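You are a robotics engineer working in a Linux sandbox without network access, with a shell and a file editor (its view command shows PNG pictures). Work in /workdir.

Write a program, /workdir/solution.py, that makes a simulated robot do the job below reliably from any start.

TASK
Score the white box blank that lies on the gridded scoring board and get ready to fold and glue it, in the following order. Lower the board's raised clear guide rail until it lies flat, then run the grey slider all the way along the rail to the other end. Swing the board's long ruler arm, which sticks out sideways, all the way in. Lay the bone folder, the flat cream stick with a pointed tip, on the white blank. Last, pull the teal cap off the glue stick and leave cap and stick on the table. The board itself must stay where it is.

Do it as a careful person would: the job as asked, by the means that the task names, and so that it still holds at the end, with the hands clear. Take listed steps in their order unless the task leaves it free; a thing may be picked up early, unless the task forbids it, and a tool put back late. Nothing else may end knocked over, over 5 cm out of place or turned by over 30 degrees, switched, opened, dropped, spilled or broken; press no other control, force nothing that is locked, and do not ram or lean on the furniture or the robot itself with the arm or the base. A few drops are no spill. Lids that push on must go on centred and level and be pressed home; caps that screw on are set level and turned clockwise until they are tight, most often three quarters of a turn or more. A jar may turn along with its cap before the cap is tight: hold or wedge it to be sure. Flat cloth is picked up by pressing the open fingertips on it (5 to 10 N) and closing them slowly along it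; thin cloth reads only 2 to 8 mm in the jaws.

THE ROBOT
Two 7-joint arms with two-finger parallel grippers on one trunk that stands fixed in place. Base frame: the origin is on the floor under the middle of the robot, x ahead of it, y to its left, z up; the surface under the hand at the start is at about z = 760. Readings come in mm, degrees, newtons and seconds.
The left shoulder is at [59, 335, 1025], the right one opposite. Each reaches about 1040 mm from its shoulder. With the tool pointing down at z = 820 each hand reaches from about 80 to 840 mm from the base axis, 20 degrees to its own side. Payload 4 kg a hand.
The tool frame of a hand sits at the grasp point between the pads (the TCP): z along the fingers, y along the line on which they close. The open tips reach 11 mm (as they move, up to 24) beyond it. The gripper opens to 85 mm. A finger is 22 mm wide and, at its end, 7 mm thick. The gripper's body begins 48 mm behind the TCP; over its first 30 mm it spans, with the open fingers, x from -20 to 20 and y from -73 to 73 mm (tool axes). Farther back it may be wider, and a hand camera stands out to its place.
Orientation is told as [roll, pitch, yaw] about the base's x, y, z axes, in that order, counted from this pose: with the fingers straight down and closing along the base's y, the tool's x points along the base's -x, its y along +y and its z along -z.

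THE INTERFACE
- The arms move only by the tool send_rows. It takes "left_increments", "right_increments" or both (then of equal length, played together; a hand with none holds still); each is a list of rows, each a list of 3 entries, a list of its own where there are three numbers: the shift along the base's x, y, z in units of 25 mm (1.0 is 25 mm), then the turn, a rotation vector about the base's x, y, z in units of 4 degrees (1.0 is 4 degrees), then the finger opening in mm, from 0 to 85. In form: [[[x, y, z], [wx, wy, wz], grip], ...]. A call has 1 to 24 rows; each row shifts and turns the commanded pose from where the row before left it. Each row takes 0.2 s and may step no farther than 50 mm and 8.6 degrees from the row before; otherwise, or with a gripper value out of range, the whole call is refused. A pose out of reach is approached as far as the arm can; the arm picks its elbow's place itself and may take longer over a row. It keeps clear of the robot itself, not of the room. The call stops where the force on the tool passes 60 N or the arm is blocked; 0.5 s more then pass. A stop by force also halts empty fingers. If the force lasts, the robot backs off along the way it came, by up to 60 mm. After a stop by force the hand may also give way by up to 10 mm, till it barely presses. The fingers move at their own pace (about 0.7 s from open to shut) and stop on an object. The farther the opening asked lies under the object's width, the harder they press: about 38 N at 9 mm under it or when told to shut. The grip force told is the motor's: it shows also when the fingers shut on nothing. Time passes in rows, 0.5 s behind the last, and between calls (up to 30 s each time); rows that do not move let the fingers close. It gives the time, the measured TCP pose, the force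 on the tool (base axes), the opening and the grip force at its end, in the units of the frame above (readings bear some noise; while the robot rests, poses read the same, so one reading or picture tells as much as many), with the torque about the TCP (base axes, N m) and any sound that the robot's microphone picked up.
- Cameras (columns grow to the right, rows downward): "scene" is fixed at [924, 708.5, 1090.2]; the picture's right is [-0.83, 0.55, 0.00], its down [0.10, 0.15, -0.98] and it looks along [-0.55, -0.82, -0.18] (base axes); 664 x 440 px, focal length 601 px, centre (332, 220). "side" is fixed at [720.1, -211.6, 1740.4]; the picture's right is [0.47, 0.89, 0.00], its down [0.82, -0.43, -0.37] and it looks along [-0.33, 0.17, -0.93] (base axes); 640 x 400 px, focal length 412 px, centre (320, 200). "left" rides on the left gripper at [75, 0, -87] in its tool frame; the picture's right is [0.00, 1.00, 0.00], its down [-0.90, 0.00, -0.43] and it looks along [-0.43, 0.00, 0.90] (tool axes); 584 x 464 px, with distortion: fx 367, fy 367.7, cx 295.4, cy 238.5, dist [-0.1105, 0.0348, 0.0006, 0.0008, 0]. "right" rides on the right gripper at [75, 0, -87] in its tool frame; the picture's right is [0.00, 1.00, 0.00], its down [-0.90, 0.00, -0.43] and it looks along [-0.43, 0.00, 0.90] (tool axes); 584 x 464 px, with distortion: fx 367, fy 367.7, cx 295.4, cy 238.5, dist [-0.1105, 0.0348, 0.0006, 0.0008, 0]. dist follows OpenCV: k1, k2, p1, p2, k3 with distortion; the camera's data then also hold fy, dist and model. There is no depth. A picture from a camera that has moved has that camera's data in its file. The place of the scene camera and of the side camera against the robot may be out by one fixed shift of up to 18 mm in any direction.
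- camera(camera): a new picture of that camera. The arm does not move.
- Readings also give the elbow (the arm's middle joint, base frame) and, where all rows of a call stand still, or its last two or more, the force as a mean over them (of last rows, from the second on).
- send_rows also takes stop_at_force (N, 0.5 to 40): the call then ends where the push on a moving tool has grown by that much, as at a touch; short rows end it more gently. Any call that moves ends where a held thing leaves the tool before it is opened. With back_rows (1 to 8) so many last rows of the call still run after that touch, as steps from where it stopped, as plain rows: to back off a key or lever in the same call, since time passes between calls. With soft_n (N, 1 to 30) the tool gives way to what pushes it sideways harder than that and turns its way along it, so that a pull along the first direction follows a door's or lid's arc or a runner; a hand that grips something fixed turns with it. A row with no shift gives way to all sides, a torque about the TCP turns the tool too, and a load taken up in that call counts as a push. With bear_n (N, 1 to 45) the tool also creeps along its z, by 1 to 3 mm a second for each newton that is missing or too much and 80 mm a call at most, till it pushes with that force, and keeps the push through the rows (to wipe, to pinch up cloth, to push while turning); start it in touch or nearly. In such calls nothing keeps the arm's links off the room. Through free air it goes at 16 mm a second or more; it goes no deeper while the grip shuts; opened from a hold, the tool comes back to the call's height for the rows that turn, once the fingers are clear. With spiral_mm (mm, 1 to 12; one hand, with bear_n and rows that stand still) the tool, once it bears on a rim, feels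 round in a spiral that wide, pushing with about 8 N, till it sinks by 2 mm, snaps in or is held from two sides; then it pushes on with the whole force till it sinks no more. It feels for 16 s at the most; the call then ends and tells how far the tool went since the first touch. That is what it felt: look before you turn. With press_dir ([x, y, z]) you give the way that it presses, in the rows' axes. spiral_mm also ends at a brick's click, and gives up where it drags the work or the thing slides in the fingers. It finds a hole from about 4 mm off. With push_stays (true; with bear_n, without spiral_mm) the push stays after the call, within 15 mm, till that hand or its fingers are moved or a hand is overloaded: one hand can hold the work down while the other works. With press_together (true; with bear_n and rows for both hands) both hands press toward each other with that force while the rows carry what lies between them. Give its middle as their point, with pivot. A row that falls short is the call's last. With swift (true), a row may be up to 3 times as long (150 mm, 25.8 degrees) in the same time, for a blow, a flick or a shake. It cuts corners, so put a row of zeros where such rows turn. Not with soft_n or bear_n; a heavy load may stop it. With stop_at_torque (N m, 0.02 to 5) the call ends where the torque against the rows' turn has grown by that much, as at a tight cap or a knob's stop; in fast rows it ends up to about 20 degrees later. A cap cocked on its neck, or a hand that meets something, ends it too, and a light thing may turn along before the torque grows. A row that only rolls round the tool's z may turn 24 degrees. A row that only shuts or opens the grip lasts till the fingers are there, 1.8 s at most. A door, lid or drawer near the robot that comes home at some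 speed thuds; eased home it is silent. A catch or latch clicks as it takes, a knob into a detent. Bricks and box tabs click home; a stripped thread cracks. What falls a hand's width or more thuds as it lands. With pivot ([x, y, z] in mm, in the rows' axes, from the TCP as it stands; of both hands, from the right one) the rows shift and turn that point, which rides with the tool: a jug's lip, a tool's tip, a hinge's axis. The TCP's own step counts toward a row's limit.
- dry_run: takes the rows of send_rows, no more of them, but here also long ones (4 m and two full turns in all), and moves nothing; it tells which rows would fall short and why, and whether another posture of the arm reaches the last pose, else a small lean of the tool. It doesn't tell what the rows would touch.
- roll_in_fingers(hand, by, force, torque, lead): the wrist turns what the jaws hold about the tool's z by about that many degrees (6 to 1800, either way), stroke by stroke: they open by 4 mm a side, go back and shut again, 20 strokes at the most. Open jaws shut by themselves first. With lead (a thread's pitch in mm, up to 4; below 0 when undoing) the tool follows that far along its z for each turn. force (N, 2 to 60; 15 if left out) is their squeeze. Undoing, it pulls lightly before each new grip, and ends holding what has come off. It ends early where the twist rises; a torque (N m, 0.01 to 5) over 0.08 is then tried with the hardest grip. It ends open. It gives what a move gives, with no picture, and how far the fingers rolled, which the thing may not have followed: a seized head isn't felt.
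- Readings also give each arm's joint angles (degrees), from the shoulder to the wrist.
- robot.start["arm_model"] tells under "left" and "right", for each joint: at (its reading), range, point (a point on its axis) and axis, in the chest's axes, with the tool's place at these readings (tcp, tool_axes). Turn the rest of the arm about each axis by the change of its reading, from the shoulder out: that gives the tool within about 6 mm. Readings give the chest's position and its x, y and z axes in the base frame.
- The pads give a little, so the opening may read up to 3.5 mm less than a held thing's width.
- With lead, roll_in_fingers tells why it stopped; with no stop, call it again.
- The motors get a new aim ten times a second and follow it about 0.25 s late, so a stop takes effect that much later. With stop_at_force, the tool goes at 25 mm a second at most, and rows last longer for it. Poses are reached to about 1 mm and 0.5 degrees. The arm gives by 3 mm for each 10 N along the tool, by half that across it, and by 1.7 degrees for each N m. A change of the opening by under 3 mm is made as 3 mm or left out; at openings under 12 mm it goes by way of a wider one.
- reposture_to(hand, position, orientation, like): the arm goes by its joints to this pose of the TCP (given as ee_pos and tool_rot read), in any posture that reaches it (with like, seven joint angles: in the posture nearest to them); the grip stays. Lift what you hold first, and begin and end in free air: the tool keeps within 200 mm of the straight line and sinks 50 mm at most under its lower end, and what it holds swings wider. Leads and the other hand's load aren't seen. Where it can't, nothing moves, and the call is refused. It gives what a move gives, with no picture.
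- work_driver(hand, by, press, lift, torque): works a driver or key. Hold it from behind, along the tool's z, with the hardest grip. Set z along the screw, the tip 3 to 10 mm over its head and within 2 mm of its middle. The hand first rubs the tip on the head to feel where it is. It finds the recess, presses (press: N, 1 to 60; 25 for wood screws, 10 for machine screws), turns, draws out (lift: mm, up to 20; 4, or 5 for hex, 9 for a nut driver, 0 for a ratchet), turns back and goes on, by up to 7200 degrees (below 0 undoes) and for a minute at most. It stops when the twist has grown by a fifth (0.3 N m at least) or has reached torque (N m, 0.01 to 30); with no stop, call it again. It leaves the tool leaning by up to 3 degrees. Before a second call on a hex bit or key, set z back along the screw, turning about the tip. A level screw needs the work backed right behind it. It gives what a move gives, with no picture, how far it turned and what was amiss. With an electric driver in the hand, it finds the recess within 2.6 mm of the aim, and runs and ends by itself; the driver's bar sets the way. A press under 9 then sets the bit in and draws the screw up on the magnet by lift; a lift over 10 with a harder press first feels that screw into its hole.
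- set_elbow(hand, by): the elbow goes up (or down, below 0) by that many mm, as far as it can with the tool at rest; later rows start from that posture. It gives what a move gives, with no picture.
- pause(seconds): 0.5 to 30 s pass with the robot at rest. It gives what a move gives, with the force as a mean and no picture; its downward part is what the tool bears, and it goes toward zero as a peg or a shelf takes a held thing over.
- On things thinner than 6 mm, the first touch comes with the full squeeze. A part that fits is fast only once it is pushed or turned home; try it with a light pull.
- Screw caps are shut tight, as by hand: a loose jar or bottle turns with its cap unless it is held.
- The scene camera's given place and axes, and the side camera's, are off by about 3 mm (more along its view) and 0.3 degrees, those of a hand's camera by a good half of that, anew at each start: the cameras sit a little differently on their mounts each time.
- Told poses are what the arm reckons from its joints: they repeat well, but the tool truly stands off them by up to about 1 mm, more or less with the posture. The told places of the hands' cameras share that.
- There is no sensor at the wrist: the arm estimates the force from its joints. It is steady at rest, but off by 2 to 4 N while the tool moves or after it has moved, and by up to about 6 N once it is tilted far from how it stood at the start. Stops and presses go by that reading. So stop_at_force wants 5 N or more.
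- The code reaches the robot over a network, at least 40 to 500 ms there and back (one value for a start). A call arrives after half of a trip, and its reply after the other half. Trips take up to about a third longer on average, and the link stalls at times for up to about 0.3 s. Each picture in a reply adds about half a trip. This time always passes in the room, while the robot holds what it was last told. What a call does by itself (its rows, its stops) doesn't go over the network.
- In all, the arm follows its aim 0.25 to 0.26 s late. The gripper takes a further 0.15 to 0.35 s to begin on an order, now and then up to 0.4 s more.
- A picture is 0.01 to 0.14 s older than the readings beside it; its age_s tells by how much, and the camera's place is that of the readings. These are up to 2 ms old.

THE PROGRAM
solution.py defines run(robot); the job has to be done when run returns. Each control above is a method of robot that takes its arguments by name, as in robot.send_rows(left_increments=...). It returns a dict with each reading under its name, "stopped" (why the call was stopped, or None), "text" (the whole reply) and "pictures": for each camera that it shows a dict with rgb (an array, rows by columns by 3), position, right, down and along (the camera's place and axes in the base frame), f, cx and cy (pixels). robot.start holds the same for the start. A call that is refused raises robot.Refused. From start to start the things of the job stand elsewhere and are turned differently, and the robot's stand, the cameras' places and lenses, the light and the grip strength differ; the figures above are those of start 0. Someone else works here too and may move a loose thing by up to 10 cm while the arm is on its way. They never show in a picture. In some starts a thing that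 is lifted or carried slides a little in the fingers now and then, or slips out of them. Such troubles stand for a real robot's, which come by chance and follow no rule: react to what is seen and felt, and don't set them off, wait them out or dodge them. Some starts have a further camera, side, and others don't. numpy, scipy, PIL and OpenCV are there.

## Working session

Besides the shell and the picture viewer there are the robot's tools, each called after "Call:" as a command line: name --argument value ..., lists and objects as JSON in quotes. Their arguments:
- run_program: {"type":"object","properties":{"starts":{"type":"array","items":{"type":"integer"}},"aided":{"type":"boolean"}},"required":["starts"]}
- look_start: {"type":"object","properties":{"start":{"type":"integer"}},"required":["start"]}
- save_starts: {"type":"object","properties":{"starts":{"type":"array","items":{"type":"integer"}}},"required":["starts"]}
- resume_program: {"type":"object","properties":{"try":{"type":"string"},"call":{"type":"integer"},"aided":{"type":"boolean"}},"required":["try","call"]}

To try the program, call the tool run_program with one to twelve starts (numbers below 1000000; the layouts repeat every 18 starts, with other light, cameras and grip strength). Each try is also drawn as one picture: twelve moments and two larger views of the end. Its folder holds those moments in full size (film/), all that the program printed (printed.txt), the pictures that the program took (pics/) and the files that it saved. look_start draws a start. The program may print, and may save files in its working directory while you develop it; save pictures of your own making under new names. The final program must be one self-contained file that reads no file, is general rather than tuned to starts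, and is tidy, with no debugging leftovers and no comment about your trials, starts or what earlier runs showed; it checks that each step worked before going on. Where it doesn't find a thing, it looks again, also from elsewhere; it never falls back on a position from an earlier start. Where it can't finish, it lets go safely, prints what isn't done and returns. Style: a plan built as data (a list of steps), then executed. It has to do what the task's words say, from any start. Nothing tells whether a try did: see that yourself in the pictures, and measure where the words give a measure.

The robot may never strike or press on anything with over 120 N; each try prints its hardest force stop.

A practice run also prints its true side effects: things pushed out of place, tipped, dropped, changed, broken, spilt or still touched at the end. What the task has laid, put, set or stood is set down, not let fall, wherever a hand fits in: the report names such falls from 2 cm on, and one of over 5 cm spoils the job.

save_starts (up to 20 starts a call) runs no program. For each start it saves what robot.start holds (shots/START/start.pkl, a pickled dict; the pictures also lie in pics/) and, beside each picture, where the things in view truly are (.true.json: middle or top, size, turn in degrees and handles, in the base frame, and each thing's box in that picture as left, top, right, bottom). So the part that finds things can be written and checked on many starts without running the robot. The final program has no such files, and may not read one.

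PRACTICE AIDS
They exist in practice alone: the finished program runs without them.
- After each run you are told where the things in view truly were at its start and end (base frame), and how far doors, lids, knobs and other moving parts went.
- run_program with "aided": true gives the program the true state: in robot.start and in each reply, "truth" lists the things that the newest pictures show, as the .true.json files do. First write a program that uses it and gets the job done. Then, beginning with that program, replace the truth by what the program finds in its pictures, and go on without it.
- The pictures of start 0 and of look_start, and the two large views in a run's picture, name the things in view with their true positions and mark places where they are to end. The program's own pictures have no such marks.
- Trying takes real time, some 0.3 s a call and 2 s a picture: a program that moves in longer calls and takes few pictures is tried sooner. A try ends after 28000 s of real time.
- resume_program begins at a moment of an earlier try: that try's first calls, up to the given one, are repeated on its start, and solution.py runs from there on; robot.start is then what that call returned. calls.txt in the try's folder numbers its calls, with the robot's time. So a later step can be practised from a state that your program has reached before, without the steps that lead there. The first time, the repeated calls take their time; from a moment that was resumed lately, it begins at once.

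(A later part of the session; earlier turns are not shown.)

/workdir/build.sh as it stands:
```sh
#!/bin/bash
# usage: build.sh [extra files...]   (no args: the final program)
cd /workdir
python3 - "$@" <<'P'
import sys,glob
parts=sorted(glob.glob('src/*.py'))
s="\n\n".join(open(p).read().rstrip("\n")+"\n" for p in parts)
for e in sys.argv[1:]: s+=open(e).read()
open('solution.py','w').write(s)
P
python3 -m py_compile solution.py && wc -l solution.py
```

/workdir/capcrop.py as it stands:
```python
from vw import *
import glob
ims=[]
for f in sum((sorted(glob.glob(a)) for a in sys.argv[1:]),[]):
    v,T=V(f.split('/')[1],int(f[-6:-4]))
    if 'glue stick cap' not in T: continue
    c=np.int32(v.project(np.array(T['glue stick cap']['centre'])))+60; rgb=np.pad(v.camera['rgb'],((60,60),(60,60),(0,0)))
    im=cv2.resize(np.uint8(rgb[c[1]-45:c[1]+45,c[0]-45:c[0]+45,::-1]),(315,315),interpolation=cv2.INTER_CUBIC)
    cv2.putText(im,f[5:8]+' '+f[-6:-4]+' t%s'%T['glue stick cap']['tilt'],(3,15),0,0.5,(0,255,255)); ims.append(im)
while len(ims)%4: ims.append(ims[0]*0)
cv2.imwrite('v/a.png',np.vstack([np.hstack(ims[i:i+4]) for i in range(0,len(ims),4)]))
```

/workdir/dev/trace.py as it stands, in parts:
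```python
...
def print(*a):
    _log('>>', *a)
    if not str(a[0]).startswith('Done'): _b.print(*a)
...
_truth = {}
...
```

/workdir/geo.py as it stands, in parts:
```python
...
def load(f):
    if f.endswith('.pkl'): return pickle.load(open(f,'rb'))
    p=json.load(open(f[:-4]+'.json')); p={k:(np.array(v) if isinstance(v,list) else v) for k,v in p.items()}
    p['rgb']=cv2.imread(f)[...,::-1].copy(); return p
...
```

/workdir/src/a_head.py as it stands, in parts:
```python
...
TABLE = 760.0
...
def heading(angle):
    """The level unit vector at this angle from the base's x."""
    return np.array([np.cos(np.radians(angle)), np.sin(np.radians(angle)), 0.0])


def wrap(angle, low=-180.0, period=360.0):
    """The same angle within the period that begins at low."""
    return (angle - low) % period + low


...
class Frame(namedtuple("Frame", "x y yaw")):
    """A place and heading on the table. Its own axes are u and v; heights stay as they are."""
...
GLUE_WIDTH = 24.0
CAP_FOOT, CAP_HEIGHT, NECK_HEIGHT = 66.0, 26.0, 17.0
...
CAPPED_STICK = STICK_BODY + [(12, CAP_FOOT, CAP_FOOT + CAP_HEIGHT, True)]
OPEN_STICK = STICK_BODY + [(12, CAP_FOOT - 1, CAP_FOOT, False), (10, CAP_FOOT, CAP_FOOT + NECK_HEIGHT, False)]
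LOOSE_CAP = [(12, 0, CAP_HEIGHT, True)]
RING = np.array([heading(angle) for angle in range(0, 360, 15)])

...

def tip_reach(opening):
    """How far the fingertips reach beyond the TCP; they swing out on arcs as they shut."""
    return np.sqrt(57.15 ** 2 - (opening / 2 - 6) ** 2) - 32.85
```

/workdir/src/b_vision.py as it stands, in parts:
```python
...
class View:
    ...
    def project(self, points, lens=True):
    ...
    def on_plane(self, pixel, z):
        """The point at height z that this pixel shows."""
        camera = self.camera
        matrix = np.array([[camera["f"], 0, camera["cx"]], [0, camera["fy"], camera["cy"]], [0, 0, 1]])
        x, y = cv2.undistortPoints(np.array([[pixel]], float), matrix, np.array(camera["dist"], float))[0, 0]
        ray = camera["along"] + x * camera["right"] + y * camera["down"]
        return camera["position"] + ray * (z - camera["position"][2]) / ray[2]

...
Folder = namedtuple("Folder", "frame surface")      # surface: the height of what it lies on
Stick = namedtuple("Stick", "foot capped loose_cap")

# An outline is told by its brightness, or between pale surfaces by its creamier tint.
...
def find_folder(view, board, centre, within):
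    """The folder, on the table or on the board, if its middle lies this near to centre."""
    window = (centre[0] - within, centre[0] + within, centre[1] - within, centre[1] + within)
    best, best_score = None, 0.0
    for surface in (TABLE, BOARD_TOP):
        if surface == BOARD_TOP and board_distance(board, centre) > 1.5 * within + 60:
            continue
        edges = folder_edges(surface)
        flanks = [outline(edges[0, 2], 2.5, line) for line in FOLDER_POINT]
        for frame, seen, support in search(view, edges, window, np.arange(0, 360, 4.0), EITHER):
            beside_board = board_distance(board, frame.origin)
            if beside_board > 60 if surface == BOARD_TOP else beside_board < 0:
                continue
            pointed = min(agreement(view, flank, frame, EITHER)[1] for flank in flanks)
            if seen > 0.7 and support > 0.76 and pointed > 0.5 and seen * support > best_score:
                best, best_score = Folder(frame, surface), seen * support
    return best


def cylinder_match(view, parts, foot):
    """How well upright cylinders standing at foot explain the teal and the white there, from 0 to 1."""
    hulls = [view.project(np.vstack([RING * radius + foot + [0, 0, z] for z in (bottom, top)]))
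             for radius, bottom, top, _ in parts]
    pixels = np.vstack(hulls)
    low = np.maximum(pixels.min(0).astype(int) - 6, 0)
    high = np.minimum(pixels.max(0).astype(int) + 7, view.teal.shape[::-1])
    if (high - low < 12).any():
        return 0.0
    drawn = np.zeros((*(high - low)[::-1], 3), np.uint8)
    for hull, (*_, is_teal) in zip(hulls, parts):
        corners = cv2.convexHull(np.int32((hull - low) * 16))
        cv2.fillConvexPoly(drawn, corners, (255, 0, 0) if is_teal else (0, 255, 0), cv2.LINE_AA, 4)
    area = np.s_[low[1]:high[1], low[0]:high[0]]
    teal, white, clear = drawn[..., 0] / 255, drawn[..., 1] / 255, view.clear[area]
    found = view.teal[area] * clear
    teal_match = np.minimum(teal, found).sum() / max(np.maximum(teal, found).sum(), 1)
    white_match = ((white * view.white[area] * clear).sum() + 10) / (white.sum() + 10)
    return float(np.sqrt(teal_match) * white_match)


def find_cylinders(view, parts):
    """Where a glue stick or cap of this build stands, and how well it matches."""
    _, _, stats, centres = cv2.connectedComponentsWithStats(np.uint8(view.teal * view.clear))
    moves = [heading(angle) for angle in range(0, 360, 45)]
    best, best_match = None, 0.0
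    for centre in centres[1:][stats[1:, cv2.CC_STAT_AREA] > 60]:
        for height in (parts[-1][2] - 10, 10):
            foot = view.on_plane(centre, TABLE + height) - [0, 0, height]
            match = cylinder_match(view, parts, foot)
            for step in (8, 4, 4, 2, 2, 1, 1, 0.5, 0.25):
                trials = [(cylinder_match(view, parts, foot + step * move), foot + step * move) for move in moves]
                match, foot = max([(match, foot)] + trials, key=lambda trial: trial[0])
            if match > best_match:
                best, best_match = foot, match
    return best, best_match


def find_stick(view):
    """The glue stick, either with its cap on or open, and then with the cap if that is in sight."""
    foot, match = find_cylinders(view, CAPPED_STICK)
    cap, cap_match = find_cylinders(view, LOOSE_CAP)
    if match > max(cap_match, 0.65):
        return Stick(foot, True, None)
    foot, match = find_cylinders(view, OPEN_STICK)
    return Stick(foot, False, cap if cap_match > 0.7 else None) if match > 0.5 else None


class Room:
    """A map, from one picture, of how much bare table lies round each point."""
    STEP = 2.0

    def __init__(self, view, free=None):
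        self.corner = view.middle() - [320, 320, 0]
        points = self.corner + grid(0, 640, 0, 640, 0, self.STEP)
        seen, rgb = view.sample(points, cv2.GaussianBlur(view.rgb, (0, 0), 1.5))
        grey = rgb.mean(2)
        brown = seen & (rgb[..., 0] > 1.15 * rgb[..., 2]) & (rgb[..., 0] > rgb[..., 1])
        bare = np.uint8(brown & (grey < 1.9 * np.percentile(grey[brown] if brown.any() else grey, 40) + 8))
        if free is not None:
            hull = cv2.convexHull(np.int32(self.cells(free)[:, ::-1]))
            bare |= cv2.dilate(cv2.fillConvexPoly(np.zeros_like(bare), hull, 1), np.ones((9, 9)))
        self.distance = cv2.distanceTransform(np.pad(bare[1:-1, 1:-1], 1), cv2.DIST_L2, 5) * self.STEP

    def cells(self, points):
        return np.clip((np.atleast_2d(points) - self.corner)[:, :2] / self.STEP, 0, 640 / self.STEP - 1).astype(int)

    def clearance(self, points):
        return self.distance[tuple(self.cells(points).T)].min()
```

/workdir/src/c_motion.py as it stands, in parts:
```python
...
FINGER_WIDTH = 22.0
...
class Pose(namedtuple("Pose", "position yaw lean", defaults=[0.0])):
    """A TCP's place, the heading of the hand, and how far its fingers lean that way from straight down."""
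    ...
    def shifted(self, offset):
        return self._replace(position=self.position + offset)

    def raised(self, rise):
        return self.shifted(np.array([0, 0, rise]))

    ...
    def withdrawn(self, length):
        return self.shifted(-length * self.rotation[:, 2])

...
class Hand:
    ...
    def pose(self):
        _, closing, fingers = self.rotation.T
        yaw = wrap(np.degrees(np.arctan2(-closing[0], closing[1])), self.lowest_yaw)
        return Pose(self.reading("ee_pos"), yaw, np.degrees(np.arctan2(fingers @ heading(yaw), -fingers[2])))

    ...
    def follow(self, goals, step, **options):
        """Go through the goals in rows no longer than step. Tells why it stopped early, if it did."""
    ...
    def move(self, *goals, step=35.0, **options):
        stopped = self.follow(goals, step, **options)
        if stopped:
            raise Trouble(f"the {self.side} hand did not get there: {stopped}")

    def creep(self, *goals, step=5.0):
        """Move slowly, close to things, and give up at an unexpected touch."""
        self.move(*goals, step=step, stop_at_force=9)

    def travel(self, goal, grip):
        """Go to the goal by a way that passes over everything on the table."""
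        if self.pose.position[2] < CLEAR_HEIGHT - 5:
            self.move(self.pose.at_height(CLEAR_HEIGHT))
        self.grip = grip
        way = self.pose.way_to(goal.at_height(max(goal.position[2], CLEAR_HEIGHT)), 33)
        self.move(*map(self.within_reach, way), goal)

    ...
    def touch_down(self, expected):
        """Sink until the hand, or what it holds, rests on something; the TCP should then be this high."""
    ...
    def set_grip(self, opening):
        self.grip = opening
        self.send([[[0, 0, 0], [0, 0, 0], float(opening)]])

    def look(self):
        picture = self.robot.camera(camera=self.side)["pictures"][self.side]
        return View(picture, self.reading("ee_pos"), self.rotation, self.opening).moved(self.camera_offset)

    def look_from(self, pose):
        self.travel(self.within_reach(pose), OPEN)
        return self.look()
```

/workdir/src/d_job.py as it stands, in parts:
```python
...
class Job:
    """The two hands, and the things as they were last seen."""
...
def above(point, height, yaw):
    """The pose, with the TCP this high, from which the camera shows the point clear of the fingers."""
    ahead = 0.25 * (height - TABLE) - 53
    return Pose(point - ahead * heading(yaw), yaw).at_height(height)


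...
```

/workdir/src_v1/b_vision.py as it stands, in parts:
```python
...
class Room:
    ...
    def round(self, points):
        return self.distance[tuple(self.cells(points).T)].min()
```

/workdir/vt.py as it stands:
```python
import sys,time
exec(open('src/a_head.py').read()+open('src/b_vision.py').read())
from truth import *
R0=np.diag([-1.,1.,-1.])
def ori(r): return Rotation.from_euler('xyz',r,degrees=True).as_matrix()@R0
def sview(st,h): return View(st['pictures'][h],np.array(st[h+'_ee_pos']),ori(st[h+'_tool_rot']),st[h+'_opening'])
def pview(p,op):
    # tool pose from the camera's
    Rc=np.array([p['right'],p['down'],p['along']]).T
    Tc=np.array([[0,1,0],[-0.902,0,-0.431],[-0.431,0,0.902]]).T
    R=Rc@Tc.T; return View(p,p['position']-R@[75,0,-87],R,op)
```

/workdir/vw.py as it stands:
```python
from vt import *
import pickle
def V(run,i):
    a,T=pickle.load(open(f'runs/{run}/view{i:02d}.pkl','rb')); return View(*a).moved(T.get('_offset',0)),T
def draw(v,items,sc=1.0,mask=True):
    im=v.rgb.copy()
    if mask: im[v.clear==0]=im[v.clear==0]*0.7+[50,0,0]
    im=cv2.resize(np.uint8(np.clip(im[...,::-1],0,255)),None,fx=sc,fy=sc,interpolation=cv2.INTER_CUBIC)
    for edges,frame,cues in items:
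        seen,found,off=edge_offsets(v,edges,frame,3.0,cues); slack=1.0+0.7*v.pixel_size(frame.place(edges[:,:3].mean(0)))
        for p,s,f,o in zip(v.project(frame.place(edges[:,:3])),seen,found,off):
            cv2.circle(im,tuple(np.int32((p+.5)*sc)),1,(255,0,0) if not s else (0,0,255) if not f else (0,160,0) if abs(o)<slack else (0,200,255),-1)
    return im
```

View /workdir/v/a.png

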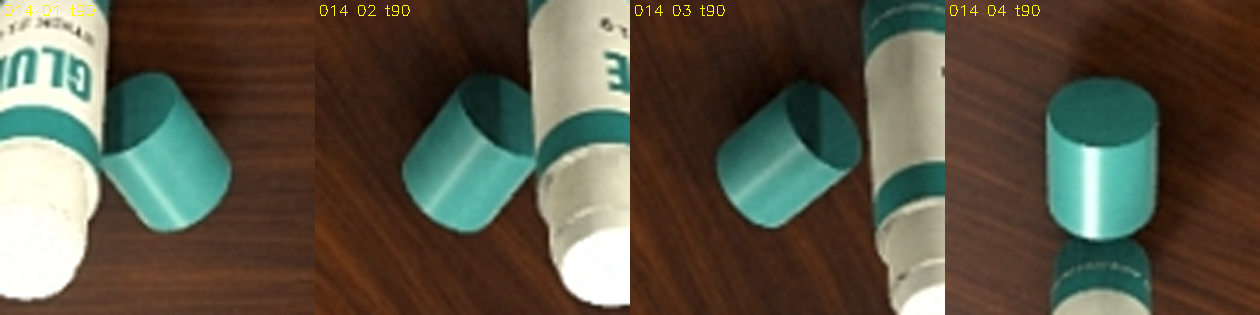

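```bash
cd /workdir && cat > dev/e8.py <<'E'

def run(robot):
    job = Job(robot); L = job.left
    def at(c, yaw, lean): return Pose(np.array(c, float), yaw, lean).withdrawn(tip_reach(24) - 4)
    def shift(a, b):
        L.travel(a.raised(60), 45); L.move(a.raised(25)); L.creep(a); L.set_grip(15); print('grip', L.opening)
        L.move(a.raised(15), b.raised(15), step=15); L.creep(b.raised(6)); print('down', L.touch_down(b.position[2]) - b.position[2])
        L.set_grip(45); L.move(L.pose.withdrawn(40), step=12)
    shift(at([575, 253, 772], 210, -15), at([560, 350, 772], 270, -15))
    c = np.array([560., 350, 0])
    for yaw, back in ((90, 130), (270, 130), (120, 130), (240, 130)):
        L.look_from(above(c - back * heading(yaw), TABLE + 150, yaw))
    c = _truth['glue stick cap']['centre']; print(_truth['glue stick cap'])
    shift(at(c, 90, 40), at([c[0], c[1], 773], 90, -50))
    L.look_from(above(np.array([560., 350, 0]), TABLE + 150, 180)); print(_truth['glue stick cap'])
E
./build.sh dev/trace.py dev/e8.py
```

```text
1167 solution.py
```

Call:
resume_program --try "012_start105" --call 142 --aided true

```text
start 105: the program ran to its end; ended at 395 s after 33 calls; force stops 0; side effects: none; picture: runs/015_start105/film.png
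truly, at the start (base frame, mm): clear guide rail middle [602.0, 65.0, 813.0], turned to 91.0 degrees (shut 0.0, open 92.0); scoring slider middle [758.0, 70.0, 823.0], slid to 0.0 (shut 0.0, open 305.0); swing-out ruler middle [454.0, -245.0, 773.0], turned to 0.0 degrees (shut 88.0, open 0.0); bone folder middle [576.0, -473.0, 763.0], turned 94.0 degrees; white box blank middle [610.0, -30.0, 779.0], its own corners [[501.0, 28.0, 779.0], [503.0, -93.0, 779.0], [719.0, -88.0, 779.0], [717.0, 32.0, 779.0]], 100% lying open; glue stick middle [535.0, 230.0, 801.0], turned -90.0 degrees; glue stick cap middle [535.0, 230.0, 839.0], turned -90.0 degrees; scoring button middle [758.0, 77.0, 822.0], slid to -0.0 (shut 0.0, open 2.0); scoring board middle [600.0, -50.0, 774.0], turned -90.0 degrees; orange box blank middle [765.0, 285.0, 760.0], its own corners [[660.0, 351.0, 761.0], [654.0, 230.0, 761.0], [870.0, 219.0, 761.0], [876.0, 339.0, 761.0]], 100% lying open; scored card base middle [760.0, 445.0, 760.0], its own corners [[650.0, 511.0, 761.0], [655.0, 371.0, 761.0], [870.0, 379.0, 761.0], [866.0, 518.0, 761.0]], 100% lying open
truly, at the end (base frame, mm): clear guide rail middle [602.0, 37.0, 782.0], turned to -0.0 degrees (shut 0.0, open 92.0); scoring slider middle [453.0, 28.0, 787.0], slid to 305.0 (shut 0.0, open 305.0); swing-out ruler middle [542.0, -163.0, 773.0], turned to 88.0 degrees (shut 88.0, open 0.0); bone folder middle [611.0, -38.0, 782.0], turned -179.0 degrees; white box blank middle [610.0, -30.0, 779.0], its own corners [[501.0, 28.0, 779.0], [503.0, -92.0, 779.0], [719.0, -88.0, 779.0], [717.0, 33.0, 779.0]], 100% lying open; glue stick middle [535.0, 230.0, 801.0], turned -90.0 degrees; glue stick cap middle [560.0, 351.0, 773.0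], turned -18.0 degrees; orange box blank middle [765.0, 285.0, 760.0], its own corners [[660.0, 351.0, 761.0], [654.0, 230.0, 761.0], [870.0, 219.0, 761.0], [876.0, 339.0, 761.0]], 100% lying open; scored card base middle [760.0, 445.0, 760.0], its own corners [[650.0, 511.0, 761.0], [655.0, 371.0, 761.0], [870.0, 379.0, 761.0], [866.0, 518.0, 761.0]], 100% lying open; scoring button middle [453.0, 28.0, 795.0], slid to -0.0 (shut 0.0, open 2.0); purple card sheet middle [760.0, 615.0, 760.0], its own corners [[655.0, 688.0, 761.0], [650.0, 549.0, 761.0], [866.0, 541.0, 761.0], [870.0, 681.0, 761.0]], 100% lying open; pulpboard coaster middle [685.0, -540.0, 761.0], turned -88.0 degrees; scoring board middle [600.0, -50.0, 774.0], turned -90.0 degrees; pencil middle [925.0, 500.0, 764.0], turned -85.0 degrees; rubber stamp middle [772.0, -555.0, 773.0], turned -81.0 degrees; note card middle [682.0, -685.0, 760.0], its own corners [[647.0, -620.0, 760.0], [640.0, -747.0, 760.0], [717.0, -751.0, 760.0], [723.0, -624.0, 760.0]], 100% lying open
truly, parts that move: clear guide rail turns from 0 (shut) to 92 (open) degrees: 91 at the start, -0 to 91 on the way, -0 at the end; scoring slider slides from 0 (shut) to 305 (open) mm: 0 at the start, 0 to 305 on the way, 305 at the end; swing-out ruler turns from 88 (shut) to 0 (open) degrees: 0 at the start, 0 to 88 on the way, 88 at the end; scoring button slides from 0 (shut) to 2 (open) mm: -0 at the start, -0 to -0 on the way, -0 at the end; punch ram slides from 0 (shut) to 11 (open) mm: -0 at the start, -0 to -0 on the way, -0 at the end; punch lever turns from 0 (shut) to 8 (open) degrees: -0 at the start, -0 to -0 on the way, -0 at the end
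grip 24.1
down -1.1032226942971874
{'name': 'glue stick cap', 'centre': [560.0, 350.0, 772.0], 'size': [24.0, 24.0, 26.0], 'yaw': 0.0, 'tilt': 90, 'foot_top_z': [756.0, 788.0]}
grip 24.1
down 0.1544252806829718
{'name': 'glue stick cap', 'centre': [560.0, 351.0, 773.0], 'size': [24.0, 24.0, 26.0], 'yaw': -18.0, 'tilt': 0, 'foot_top_z': [760.0, 786.0]}
```

```bash
cd /workdir && python3 capcrop.py 'runs/015*/view*.pkl'
```

```text
(no output)
```

View /workdir/v/a.png

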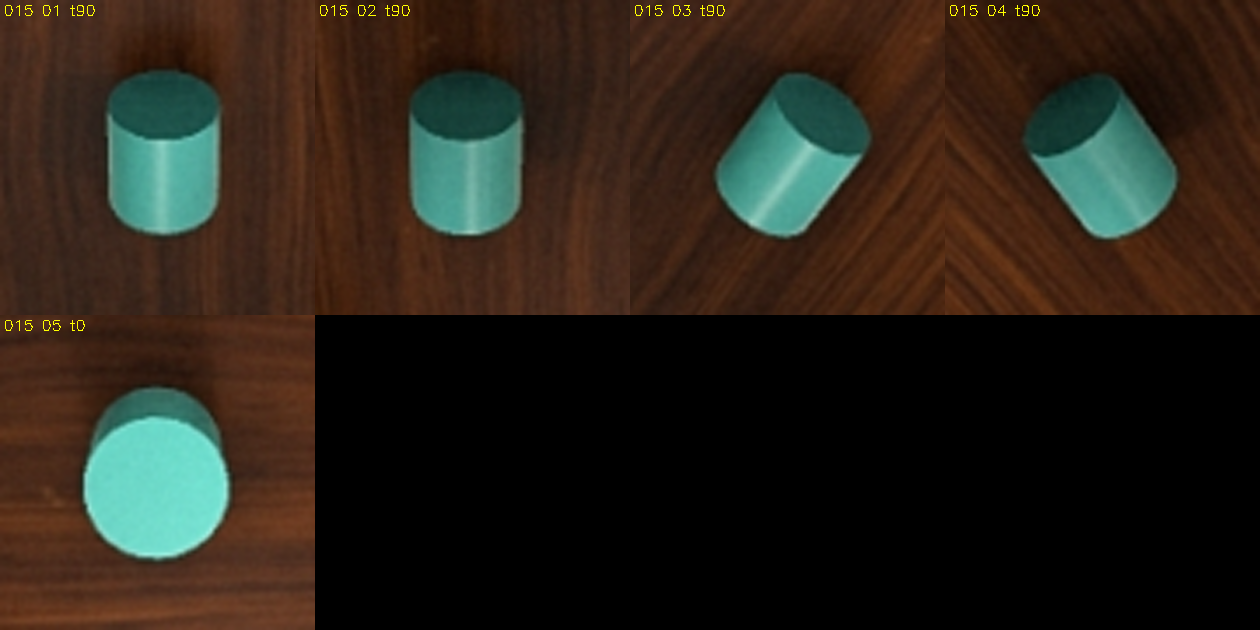

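```bash
cd /workdir && sed -i 's/shift(at(c, 90, 40), at(\[c\[0\], c\[1\], 773\], 90, -50))/shift(at(c, 90, -50), at([c[0], c[1], 773], 90, 40))/; s/for yaw, back in ((90, 130), (270, 130), (120, 130), (240, 130))/for yaw, back in ((180, 0),)/' dev/e8.py && ./build.sh dev/trace.py dev/e8.py
```

```text
1167 solution.py
```

Call:
resume_program --try "012_start105" --call 142 --aided true

```text
start 105: the program ran to its end; ended at 371 s after 24 calls; force stops 0; side effects: glue stick/cap tipped; picture: runs/016_start105/film.png
truly, at the start (base frame, mm): clear guide rail middle [602.0, 65.0, 813.0], turned to 91.0 degrees (shut 0.0, open 92.0); scoring slider middle [758.0, 70.0, 823.0], slid to 0.0 (shut 0.0, open 305.0); swing-out ruler middle [454.0, -245.0, 773.0], turned to 0.0 degrees (shut 88.0, open 0.0); bone folder middle [576.0, -473.0, 763.0], turned 94.0 degrees; white box blank middle [610.0, -30.0, 779.0], its own corners [[501.0, 28.0, 779.0], [503.0, -93.0, 779.0], [719.0, -88.0, 779.0], [717.0, 32.0, 779.0]], 100% lying open; glue stick middle [535.0, 230.0, 801.0], turned -90.0 degrees; glue stick cap middle [535.0, 230.0, 839.0], turned -90.0 degrees; scoring button middle [758.0, 77.0, 822.0], slid to -0.0 (shut 0.0, open 2.0); scoring board middle [600.0, -50.0, 774.0], turned -90.0 degrees; orange box blank middle [765.0, 285.0, 760.0], its own corners [[660.0, 351.0, 761.0], [654.0, 230.0, 761.0], [870.0, 219.0, 761.0], [876.0, 339.0, 761.0]], 100% lying open; scored card base middle [760.0, 445.0, 760.0], its own corners [[650.0, 511.0, 761.0], [655.0, 371.0, 761.0], [870.0, 379.0, 761.0], [866.0, 518.0, 761.0]], 100% lying open
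truly, at the end (base frame, mm): clear guide rail middle [602.0, 37.0, 782.0], turned to -0.0 degrees (shut 0.0, open 92.0); scoring slider middle [453.0, 28.0, 787.0], slid to 305.0 (shut 0.0, open 305.0); swing-out ruler middle [542.0, -163.0, 773.0], turned to 88.0 degrees (shut 88.0, open 0.0); bone folder middle [611.0, -38.0, 782.0], turned -179.0 degrees; white box blank middle [610.0, -30.0, 779.0], its own corners [[501.0, 28.0, 779.0], [503.0, -92.0, 779.0], [719.0, -88.0, 779.0], [717.0, 33.0, 779.0]], 100% lying open; glue stick middle [535.0, 230.0, 801.0], turned -90.0 degrees; glue stick cap middle [560.0, 350.0, 773.0], turned 23.0 degrees; orange box blank middle [765.0, 285.0, 760.0], its own corners [[660.0, 351.0, 761.0], [654.0, 230.0, 761.0], [870.0, 219.0, 761.0], [876.0, 339.0, 761.0]], 100% lying open; scored card base middle [760.0, 445.0, 760.0], its own corners [[650.0, 511.0, 761.0], [655.0, 371.0, 761.0], [870.0, 379.0, 761.0], [866.0, 518.0, 761.0]], 100% lying open; scoring button middle [453.0, 28.0, 795.0], slid to -0.0 (shut 0.0, open 2.0); purple card sheet middle [760.0, 615.0, 760.0], its own corners [[655.0, 688.0, 761.0], [650.0, 549.0, 761.0], [866.0, 541.0, 761.0], [870.0, 681.0, 761.0]], 100% lying open; pulpboard coaster middle [685.0, -540.0, 761.0], turned -88.0 degrees; scoring board middle [600.0, -50.0, 774.0], turned -90.0 degrees; pencil middle [925.0, 500.0, 764.0], turned -85.0 degrees; rubber stamp middle [772.0, -555.0, 773.0], turned -81.0 degrees; note card middle [682.0, -685.0, 760.0], its own corners [[647.0, -620.0, 760.0], [640.0, -747.0, 760.0], [717.0, -751.0, 760.0], [723.0, -624.0, 760.0]], 100% lying open
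truly, parts that move: clear guide rail turns from 0 (shut) to 92 (open) degrees: 91 at the start, -0 to 91 on the way, -0 at the end; scoring slider slides from 0 (shut) to 305 (open) mm: 0 at the start, 0 to 305 on the way, 305 at the end; swing-out ruler turns from 88 (shut) to 0 (open) degrees: 0 at the start, 0 to 88 on the way, 88 at the end; scoring button slides from 0 (shut) to 2 (open) mm: -0 at the start, -0 to -0 on the way, -0 at the end; punch ram slides from 0 (shut) to 11 (open) mm: -0 at the start, -0 to -0 on the way, -0 at the end; punch lever turns from 0 (shut) to 8 (open) degrees: -0 at the start, -0 to -0 on the way, -0 at the end
grip 24.1
down -0.9032226942972557
{'name': 'glue stick cap', 'centre': [560.0, 350.0, 772.0], 'size': [24.0, 24.0, 26.0], 'yaw': 0.0, 'tilt': 90, 'foot_top_z': [756.0, 788.0]}
grip 24.1
down 0.4912401793164918
{'name': 'glue stick cap', 'centre': [560.0, 350.0, 773.0], 'size': [24.0, 24.0, 26.0], 'yaw': 23.0, 'tilt': 180, 'foot_top_z': [760.0, 786.0]}
```

```bash
cd /workdir && python3 - <<'E'
from vw import *
ims=[]
for run,i in [('015_start105',5),('016_start105',2),('015_start105',1),('015_start105',2),('013_start105',3),('016_start105',1)]:
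    v,T=V(run,i); c=np.int32(v.project(np.array(T['glue stick cap']['centre']))); a=v.camera['rgb'][c[1]-32:c[1]+32,c[0]-32:c[0]+32].astype(float)
    g=a[...,1]; im=cv2.resize(np.uint8(np.clip((a[...,::-1]/255)**0.6*255,0,255)),(420,420),interpolation=cv2.INTER_CUBIC); cv2.putText(im,f"{run[:3]} {i} t{T['glue stick cap']['tilt']}",(3,15),0,0.5,(0,255,255)); ims.append(im)
cv2.imwrite('v/a.png',np.vstack([np.hstack(ims[:3]),np.hstack(ims[3:])]))
E
```

```text
(no output)
```

View /workdir/v/a.png

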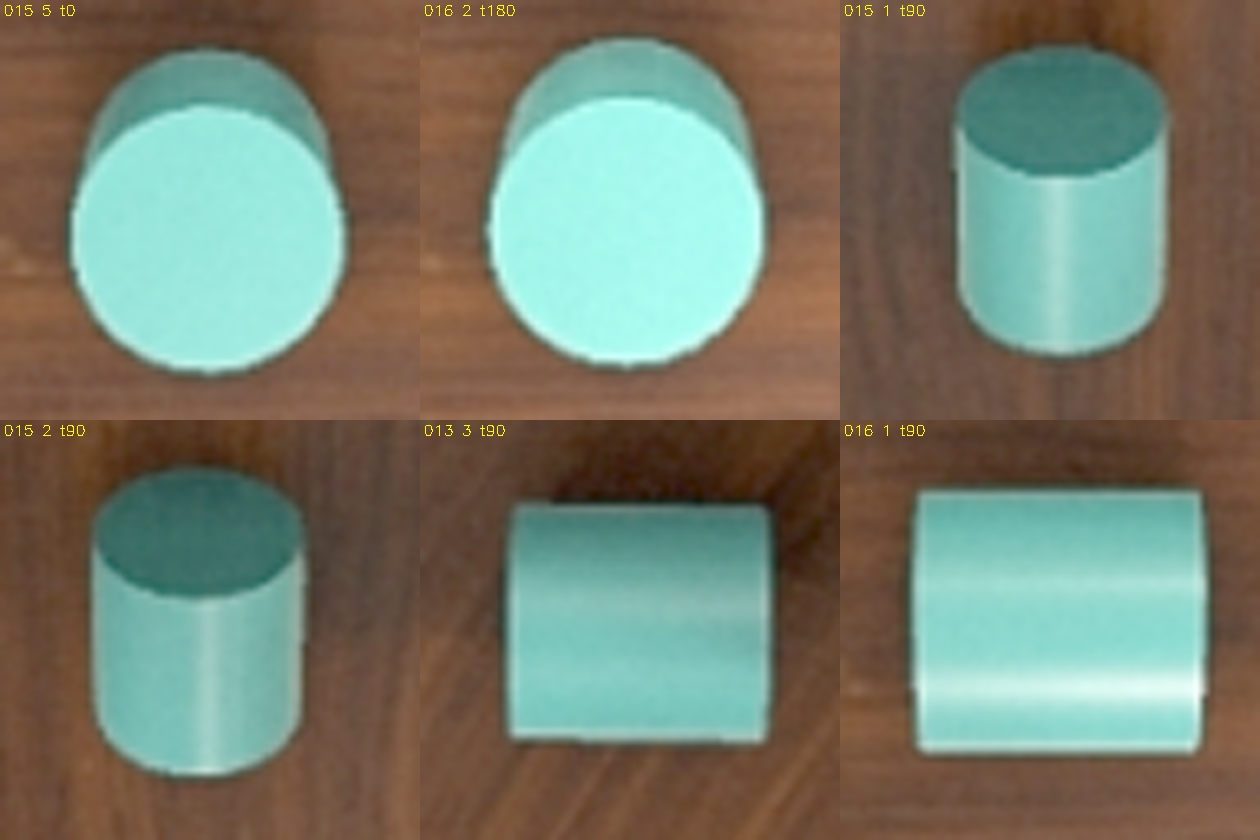

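```bash
cd /workdir && cat > dev/e8.py <<'E'

def run(robot):
    job = Job(robot); L = job.left
    L.look(); c = np.array(_truth['glue stick cap']['centre']); print(_truth['glue stick cap'])
    for opening, side in ((0, 0), (40, 23.5)):
        corner = Pose(np.array([c[0], c[1], 786.]), 90, -40)
        p = corner.shifted(-corner.rotation @ [-FINGER_WIDTH / 2, side, tip_reach(opening)])
        L.travel(p.raised(25), opening); L.creep(p.raised(6))
        r = L.follow([p.raised(-10)], 1.0, stop_at_force=5); print(opening, 'corner at', L.pose.position[2] - p.position[2], bool(r))
        L.move(p.raised(25))
    L.look_from(above(np.array([560., 350, 0]), TABLE + 150, 180)); print(_truth['glue stick cap'])
E
./build.sh dev/trace.py dev/e8.py; tail -1 runs/016*/calls.txt
```

```text
1163 solution.py
166 370.3 s camera
```

Call:
resume_program --try "016_start105" --call 166 --aided true

```text
start 105: the program ran to its end; ended at 399 s after 13 calls; force stops 0; side effects: glue stick/cap tipped; picture: runs/017_start105/film.png
truly, at the start (base frame, mm): clear guide rail middle [602.0, 65.0, 813.0], turned to 91.0 degrees (shut 0.0, open 92.0); scoring slider middle [758.0, 70.0, 823.0], slid to 0.0 (shut 0.0, open 305.0); swing-out ruler middle [454.0, -245.0, 773.0], turned to 0.0 degrees (shut 88.0, open 0.0); bone folder middle [576.0, -473.0, 763.0], turned 94.0 degrees; white box blank middle [610.0, -30.0, 779.0], its own corners [[501.0, 28.0, 779.0], [503.0, -93.0, 779.0], [719.0, -88.0, 779.0], [717.0, 32.0, 779.0]], 100% lying open; glue stick middle [535.0, 230.0, 801.0], turned -90.0 degrees; glue stick cap middle [535.0, 230.0, 839.0], turned -90.0 degrees; scoring button middle [758.0, 77.0, 822.0], slid to -0.0 (shut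 0.0, open 2.0); scoring board middle [600.0, -50.0, 774.0], turned -90.0 degrees; orange box blank middle [765.0, 285.0, 760.0], its own corners [[660.0, 351.0, 761.0], [654.0, 230.0, 761.0], [870.0, 219.0, 761.0], [876.0, 339.0, 761.0]], 100% lying open; scored card base middle [760.0, 445.0, 760.0], its own corners [[650.0, 511.0, 761.0], [655.0, 371.0, 761.0], [870.0, 379.0, 761.0], [866.0, 518.0, 761.0]], 100% lying open
truly, at the end (base frame, mm): clear guide rail middle [602.0, 37.0, 782.0], turned to -0.0 degrees (shut 0.0, open 92.0); scoring slider middle [453.0, 28.0, 787.0], slid to 305.0 (shut 0.0, open 305.0); swing-out ruler middle [542.0, -163.0, 773.0], turned to 88.0 degrees (shut 88.0, open 0.0); bone folder middle [611.0, -38.0, 782.0], turned -179.0 degrees; white box blank middle [610.0, -30.0, 779.0], its own corners [[501.0, 28.0, 779.0], [503.0, -92.0, 779.0], [719.0, -88.0, 779.0], [717.0, 33.0, 779.0]], 100% lying open; glue stick middle [535.0, 230.0, 801.0], turned -90.0 degrees; glue stick cap middle [560.0, 349.0, 773.0], turned 23.0 degrees; orange box blank middle [765.0, 285.0, 760.0], its own corners [[660.0, 351.0, 761.0], [654.0, 230.0, 761.0], [870.0, 219.0, 761.0], [876.0, 339.0, 761.0]], 100% lying open; scored card base middle [760.0, 445.0, 760.0], its own corners [[650.0, 511.0, 761.0], [655.0, 371.0, 761.0], [870.0, 379.0, 761.0], [866.0, 518.0, 761.0]], 100% lying open; scoring button middle [453.0, 28.0, 795.0], slid to -0.0 (shut 0.0, open 2.0); purple card sheet middle [760.0, 615.0, 760.0], its own corners [[655.0, 688.0, 761.0], [650.0, 549.0, 761.0], [866.0, 541.0, 761.0], [870.0, 681.0, 761.0]], 100% lying open; pulpboard coaster middle [685.0, -540.0, 761.0], turned -88.0 degrees; scoring board middle [600.0, -50.0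, 774.0], turned -90.0 degrees; pencil middle [925.0, 500.0, 764.0], turned -85.0 degrees; rubber stamp middle [772.0, -555.0, 773.0], turned -81.0 degrees; note card middle [682.0, -685.0, 760.0], its own corners [[647.0, -620.0, 760.0], [640.0, -747.0, 760.0], [717.0, -751.0, 760.0], [723.0, -624.0, 760.0]], 100% lying open
truly, parts that move: clear guide rail turns from 0 (shut) to 92 (open) degrees: 91 at the start, -0 to 91 on the way, -0 at the end; scoring slider slides from 0 (shut) to 305 (open) mm: 0 at the start, 0 to 305 on the way, 305 at the end; swing-out ruler turns from 88 (shut) to 0 (open) degrees: 0 at the start, 0 to 88 on the way, 88 at the end; scoring button slides from 0 (shut) to 2 (open) mm: -0 at the start, -0 to -0 on the way, -0 at the end; punch ram slides from 0 (shut) to 11 (open) mm: -0 at the start, -0 to -0 on the way, -0 at the end; punch lever turns from 0 (shut) to 8 (open) degrees: -0 at the start, -0 to -0 on the way, -0 at the end
{'name': 'glue stick cap', 'centre': [560.0, 350.0, 773.0], 'size': [24.0, 24.0, 26.0], 'yaw': 23.0, 'tilt': 180, 'foot_top_z': [760.0, 786.0]}
0 corner at -7.743601299711258 True
40 corner at -10.251619869815954 False
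{'name': 'glue stick cap', 'centre': [560.0, 349.0, 773.0], 'size': [24.0, 24.0, 26.0], 'yaw': 23.0, 'tilt': 180, 'foot_top_z': [760.0, 786.0]}
```

```bash
cd /workdir && python3 - <<'E'
def sub(path, old, new):
    s=open(path).read(); assert s.count(old)==1,(path,old,s.count(old)); open(path,'w').write(s.replace(old,new))
sub('src/a_head.py','LOOSE_CAP = [(12, 0, CAP_HEIGHT, True)]\n','')
sub('src/a_head.py','''def tip_reach(opening):''','''def cylinder(radius, bottom, top):
    """Points round both ends of an upright cylinder."""
    return np.vstack([RING * radius + [0, 0, z] for z in (bottom, top)])


def tip_reach(opening):''')
P='src/b_vision.py'
sub(P,'''Stick = namedtuple("Stick", "foot capped loose_cap")
''','''Stick = namedtuple("Stick", "foot capped")
Cap = namedtuple("Cap", "centre axis")              # axis: its heading if it lies, None if it stands
''')
sub(P,'''    hulls = [view.project(np.vstack([RING * radius + foot + [0, 0, z] for z in (bottom, top)]))
             for radius, bottom, top, _ in parts]
''','''    hulls = [view.project(foot + cylinder(radius, bottom, top)) for radius, bottom, top, _ in parts]
''')
sub(P,'"""Where a glue stick or cap of this build stands, and how well it matches."""','"""Where a glue stick of this build stands, and how well it matches."""')
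sub(P,'support > 0.76 and pointed > 0.5 and','support > 0.78 and pointed > 0.55 and')
s=open(P).read()
a=s.index('def find_stick(view):'); b=s.index('class Room:')
s=s[:a]+'''def find_stick(view):
    """The standing glue stick, with its cap on or off."""
    capped_foot, capped_match = find_cylinders(view, CAPPED_STICK)
    open_foot, open_match = find_cylinders(view, OPEN_STICK)
    if capped_match > max(open_match, 0.65):
        return Stick(capped_foot, True)
    return Stick(open_foot, False) if open_match > max(capped_match, 0.5) else None


def cap_matches(view, blob):
    """For each way in which the cap may stand or lie: how like this convex blob it would look."""
    moments = cv2.moments(blob)
    area, middle = moments["m00"], np.array([moments["m10"], moments["m01"]]) / moments["m00"]
    rims = cylinder(GLUE_WIDTH / 2, -CAP_HEIGHT / 2, CAP_HEIGHT / 2)
    for axis in (None, *range(0, 180, 3)):
        centre = view.on_plane(middle, TABLE + (CAP_HEIGHT if axis is None else GLUE_WIDTH) / 2)
        turned = rims if axis is None else rims[:, ::-1] @ Frame(0, 0, axis).axes
        hull = cv2.convexHull(np.float32(view.project(centre + turned)))
        scale = np.sqrt(area / max(cv2.contourArea(hull), 1))
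        if 0.9 < scale < 1.15:
            common, _ = cv2.intersectConvexConvex(blob, np.float32(middle + scale * (hull - middle)))
            yield common / (2 * area - common), Cap(centre, axis)


def find_cap(view, foot, likeness):
    """The loose cap, told by its silhouette; foot is where the open stick stands."""
    teal = np.uint8(view.teal * view.clear)
    cv2.fillConvexPoly(teal, cv2.convexHull(np.int32(view.project(foot + cylinder(14, -1, CAP_FOOT + 2)))), 0)
    contours, _ = cv2.findContours(cv2.morphologyEx(teal, cv2.MORPH_CLOSE, np.ones((7, 7))),
                                   cv2.RETR_EXTERNAL, cv2.CHAIN_APPROX_SIMPLE)
    matches = [match for contour in contours if cv2.contourArea(contour) > 150
               for match in cap_matches(view, np.float32(cv2.convexHull(contour)))]
    match, cap = max(matches, key=lambda match: match[0], default=(0, None))
    return cap if match > likeness else None


'''+s[b:]
open(P,'w').write(s)
E
cat > t23.py <<'E'
from vw import *
import glob
import builtins
for f in sum((sorted(glob.glob(a)) for a in sys.argv[1:]),[]):
    a,T=pickle.load(open(f,'rb'))
    if 'glue stick cap' not in T or 'glue stick' not in T or T['glue stick cap']['centre'][2]>790 or a[0]['position'][1]<100: continue
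    v,T=V(f.split('/')[1],int(f[-6:-4])); t=T['glue stick cap']; foot=np.array(T['glue stick']['centre'])*[1,1,0]+[0,0,760]
    M=[]; cm=cap_matches
    def spy(view,blob):
        r=list(cm(view,blob)); M.extend(r); return r
    globals()['cap_matches']=spy; c=find_cap(v,foot,0); globals()['cap_matches']=cm
    st=max([m for m,k in M if k.axis is None],default=0); ly=max([m for m,k in M if k.axis is not None],default=0)
    other=max([m for m,k in M if k.axis is not None and c.axis is not None and abs(wrap(k.axis-c.axis,-90,180))>30],default=0)
    s=[find_cylinders(v,P)[1] for P in (CAPPED_STICK,OPEN_STICK)]
    print(f[5:8],f[-14:-11],f[-6:-4],'tilt',t['tilt'],'axis',(t['yaw']+90)%180 if t['tilt']==90 else '-','->',c and (c.axis,np.round(c.centre-t['centre'],1)[:2].tolist()),'stand %.3f lie %.3f other %.3f | capped %.2f open %.2f'%(st,ly,other,*s))
E
python3 t23.py 'runs/01[2-7]*/view*.pkl'
```

```text
012 101 26 tilt 0 axis - -> (None, [0.7, -2.4]) stand 0.000 lie 0.000 other 0.000 | capped 0.44 open 0.88
012 102 19 tilt 0 axis - -> (None, [-1.4, -0.2]) stand 0.000 lie 0.000 other 0.000 | capped 0.40 open 0.81
012 105 34 tilt 90 axis 30.0 -> (30, [1.1, 0.0]) stand 0.000 lie 0.000 other 0.000 | capped 0.39 open 0.76
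012 105 35 tilt 90 axis 30.0 -> (30, [1.6, 0.3]) stand 0.000 lie 0.000 other 0.000 | capped 0.38 open 0.76
012 105 36 tilt 90 axis 30.0 -> (30, [1.1, 0.2]) stand 0.000 lie 0.000 other 0.000 | capped 0.39 open 0.77
012 110 24 tilt 0 axis - -> (None, [-1.5, 1.3]) stand 0.000 lie 0.000 other 0.000 | capped 0.42 open 0.85
012 112 23 tilt 0 axis - -> (None, [-1.0, 1.6]) stand 0.000 lie 0.000 other 0.000 | capped 0.44 open 0.89
012 113 19 tilt 0 axis - -> (None, [-0.6, -0.8]) stand 0.000 lie 0.000 other 0.000 | capped 0.39 open 0.79
012 114 25 tilt 0 axis - -> (None, [-1.3, 0.8]) stand 0.000 lie 0.000 other 0.000 | capped 0.40 open 0.80
012 115 34 tilt 0 axis - -> (None, [-0.8, 2.0]) stand 0.000 lie 0.000 other 0.000 | capped 0.41 open 0.83
012 116 20 tilt 0 axis - -> (None, [1.5, 0.3]) stand 0.000 lie 0.000 other 0.000 | capped 0.38 open 0.77
013 105 01 tilt 90 axis 30.0 -> None stand 0.000 lie 0.000 other 0.000 | capped 0.53 open 0.50
013 105 02 tilt 90 axis 30.0 -> (30, [0.2, -1.7]) stand 0.000 lie 0.000 other 0.000 | capped 0.35 open 0.78
013 105 03 tilt 90 axis 30.0 -> (30, [0.7, -1.9]) stand 0.000 lie 0.000 other 0.000 | capped 0.38 open 0.80
013 105 04 tilt 90 axis 30.0 -> (30, [1.3, -0.3]) stand 0.000 lie 0.000 other 0.000 | capped 0.42 open 0.86
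013 105 05 tilt 90 axis 30.0 -> (30, [0.5, 1.4]) stand 0.000 lie 0.000 other 0.000 | capped 0.43 open 0.83
013 105 06 tilt 90 axis 30.0 -> (30, [-1.1, 2.2]) stand 0.000 lie 0.000 other 0.000 | capped 0.42 open 0.82
013 105 07 tilt 90 axis 30.0 -> (30, [0.9, 1.1]) stand 0.000 lie 0.000 other 0.000 | capped 0.34 open 0.77
013 105 08 tilt 90 axis 30.0 -> (30, [0.4, -2.2]) stand 0.000 lie 0.000 other 0.000 | capped 0.26 open 0.69
014 105 01 tilt 90 axis 30.0 -> (24, [-1.9, 1.0]) stand 0.000 lie 0.000 other 0.000 | capped 0.38 open 0.71
014 105 04 tilt 90 axis 30.0 -> (30, [1.1, 2.1]) stand 0.000 lie 0.000 other 0.000 | capped 0.25 open 0.33
015 105 01 tilt 90 axis 90.0 -> (90, [-0.1, -2.3]) stand 0.000 lie 0.000 other 0.000 | capped 0.25 open 0.64
015 105 02 tilt 90 axis 90.0 -> (87, [-2.1, 1.9]) stand 0.000 lie 0.000 other 0.000 | capped 0.04 open 0.03
015 105 03 tilt 90 axis 90.0 -> (90, [0.8, -1.3]) stand 0.000 lie 0.000 other 0.000 | capped 0.38 open 0.63
015 105 04 tilt 90 axis 90.0 -> (90, [-0.5, 1.5]) stand 0.000 lie 0.000 other 0.000 | capped 0.02 open 0.02
015 105 05 tilt 0 axis - -> (None, [0.4, 0.6]) stand 0.000 lie 0.000 other 0.000 | capped 0.41 open 0.83
016 105 01 tilt 90 axis 90.0 -> (90, [1.9, -0.3]) stand 0.000 lie 0.000 other 0.000 | capped 0.41 open 0.83
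016 105 02 tilt 180 axis - -> (None, [1.1, 0.7]) stand 0.000 lie 0.000 other 0.000 | capped 0.41 open 0.84
017 105 01 tilt 180 axis - -> (None, [1.1, 0.4]) stand 0.000 lie 0.000 other 0.000 | capped 0.41 open 0.84
017 105 02 tilt 180 axis - -> (None, [1.1, 0.0]) stand 0.000 lie 0.000 other 0.000 | capped 0.41 open 0.84
```

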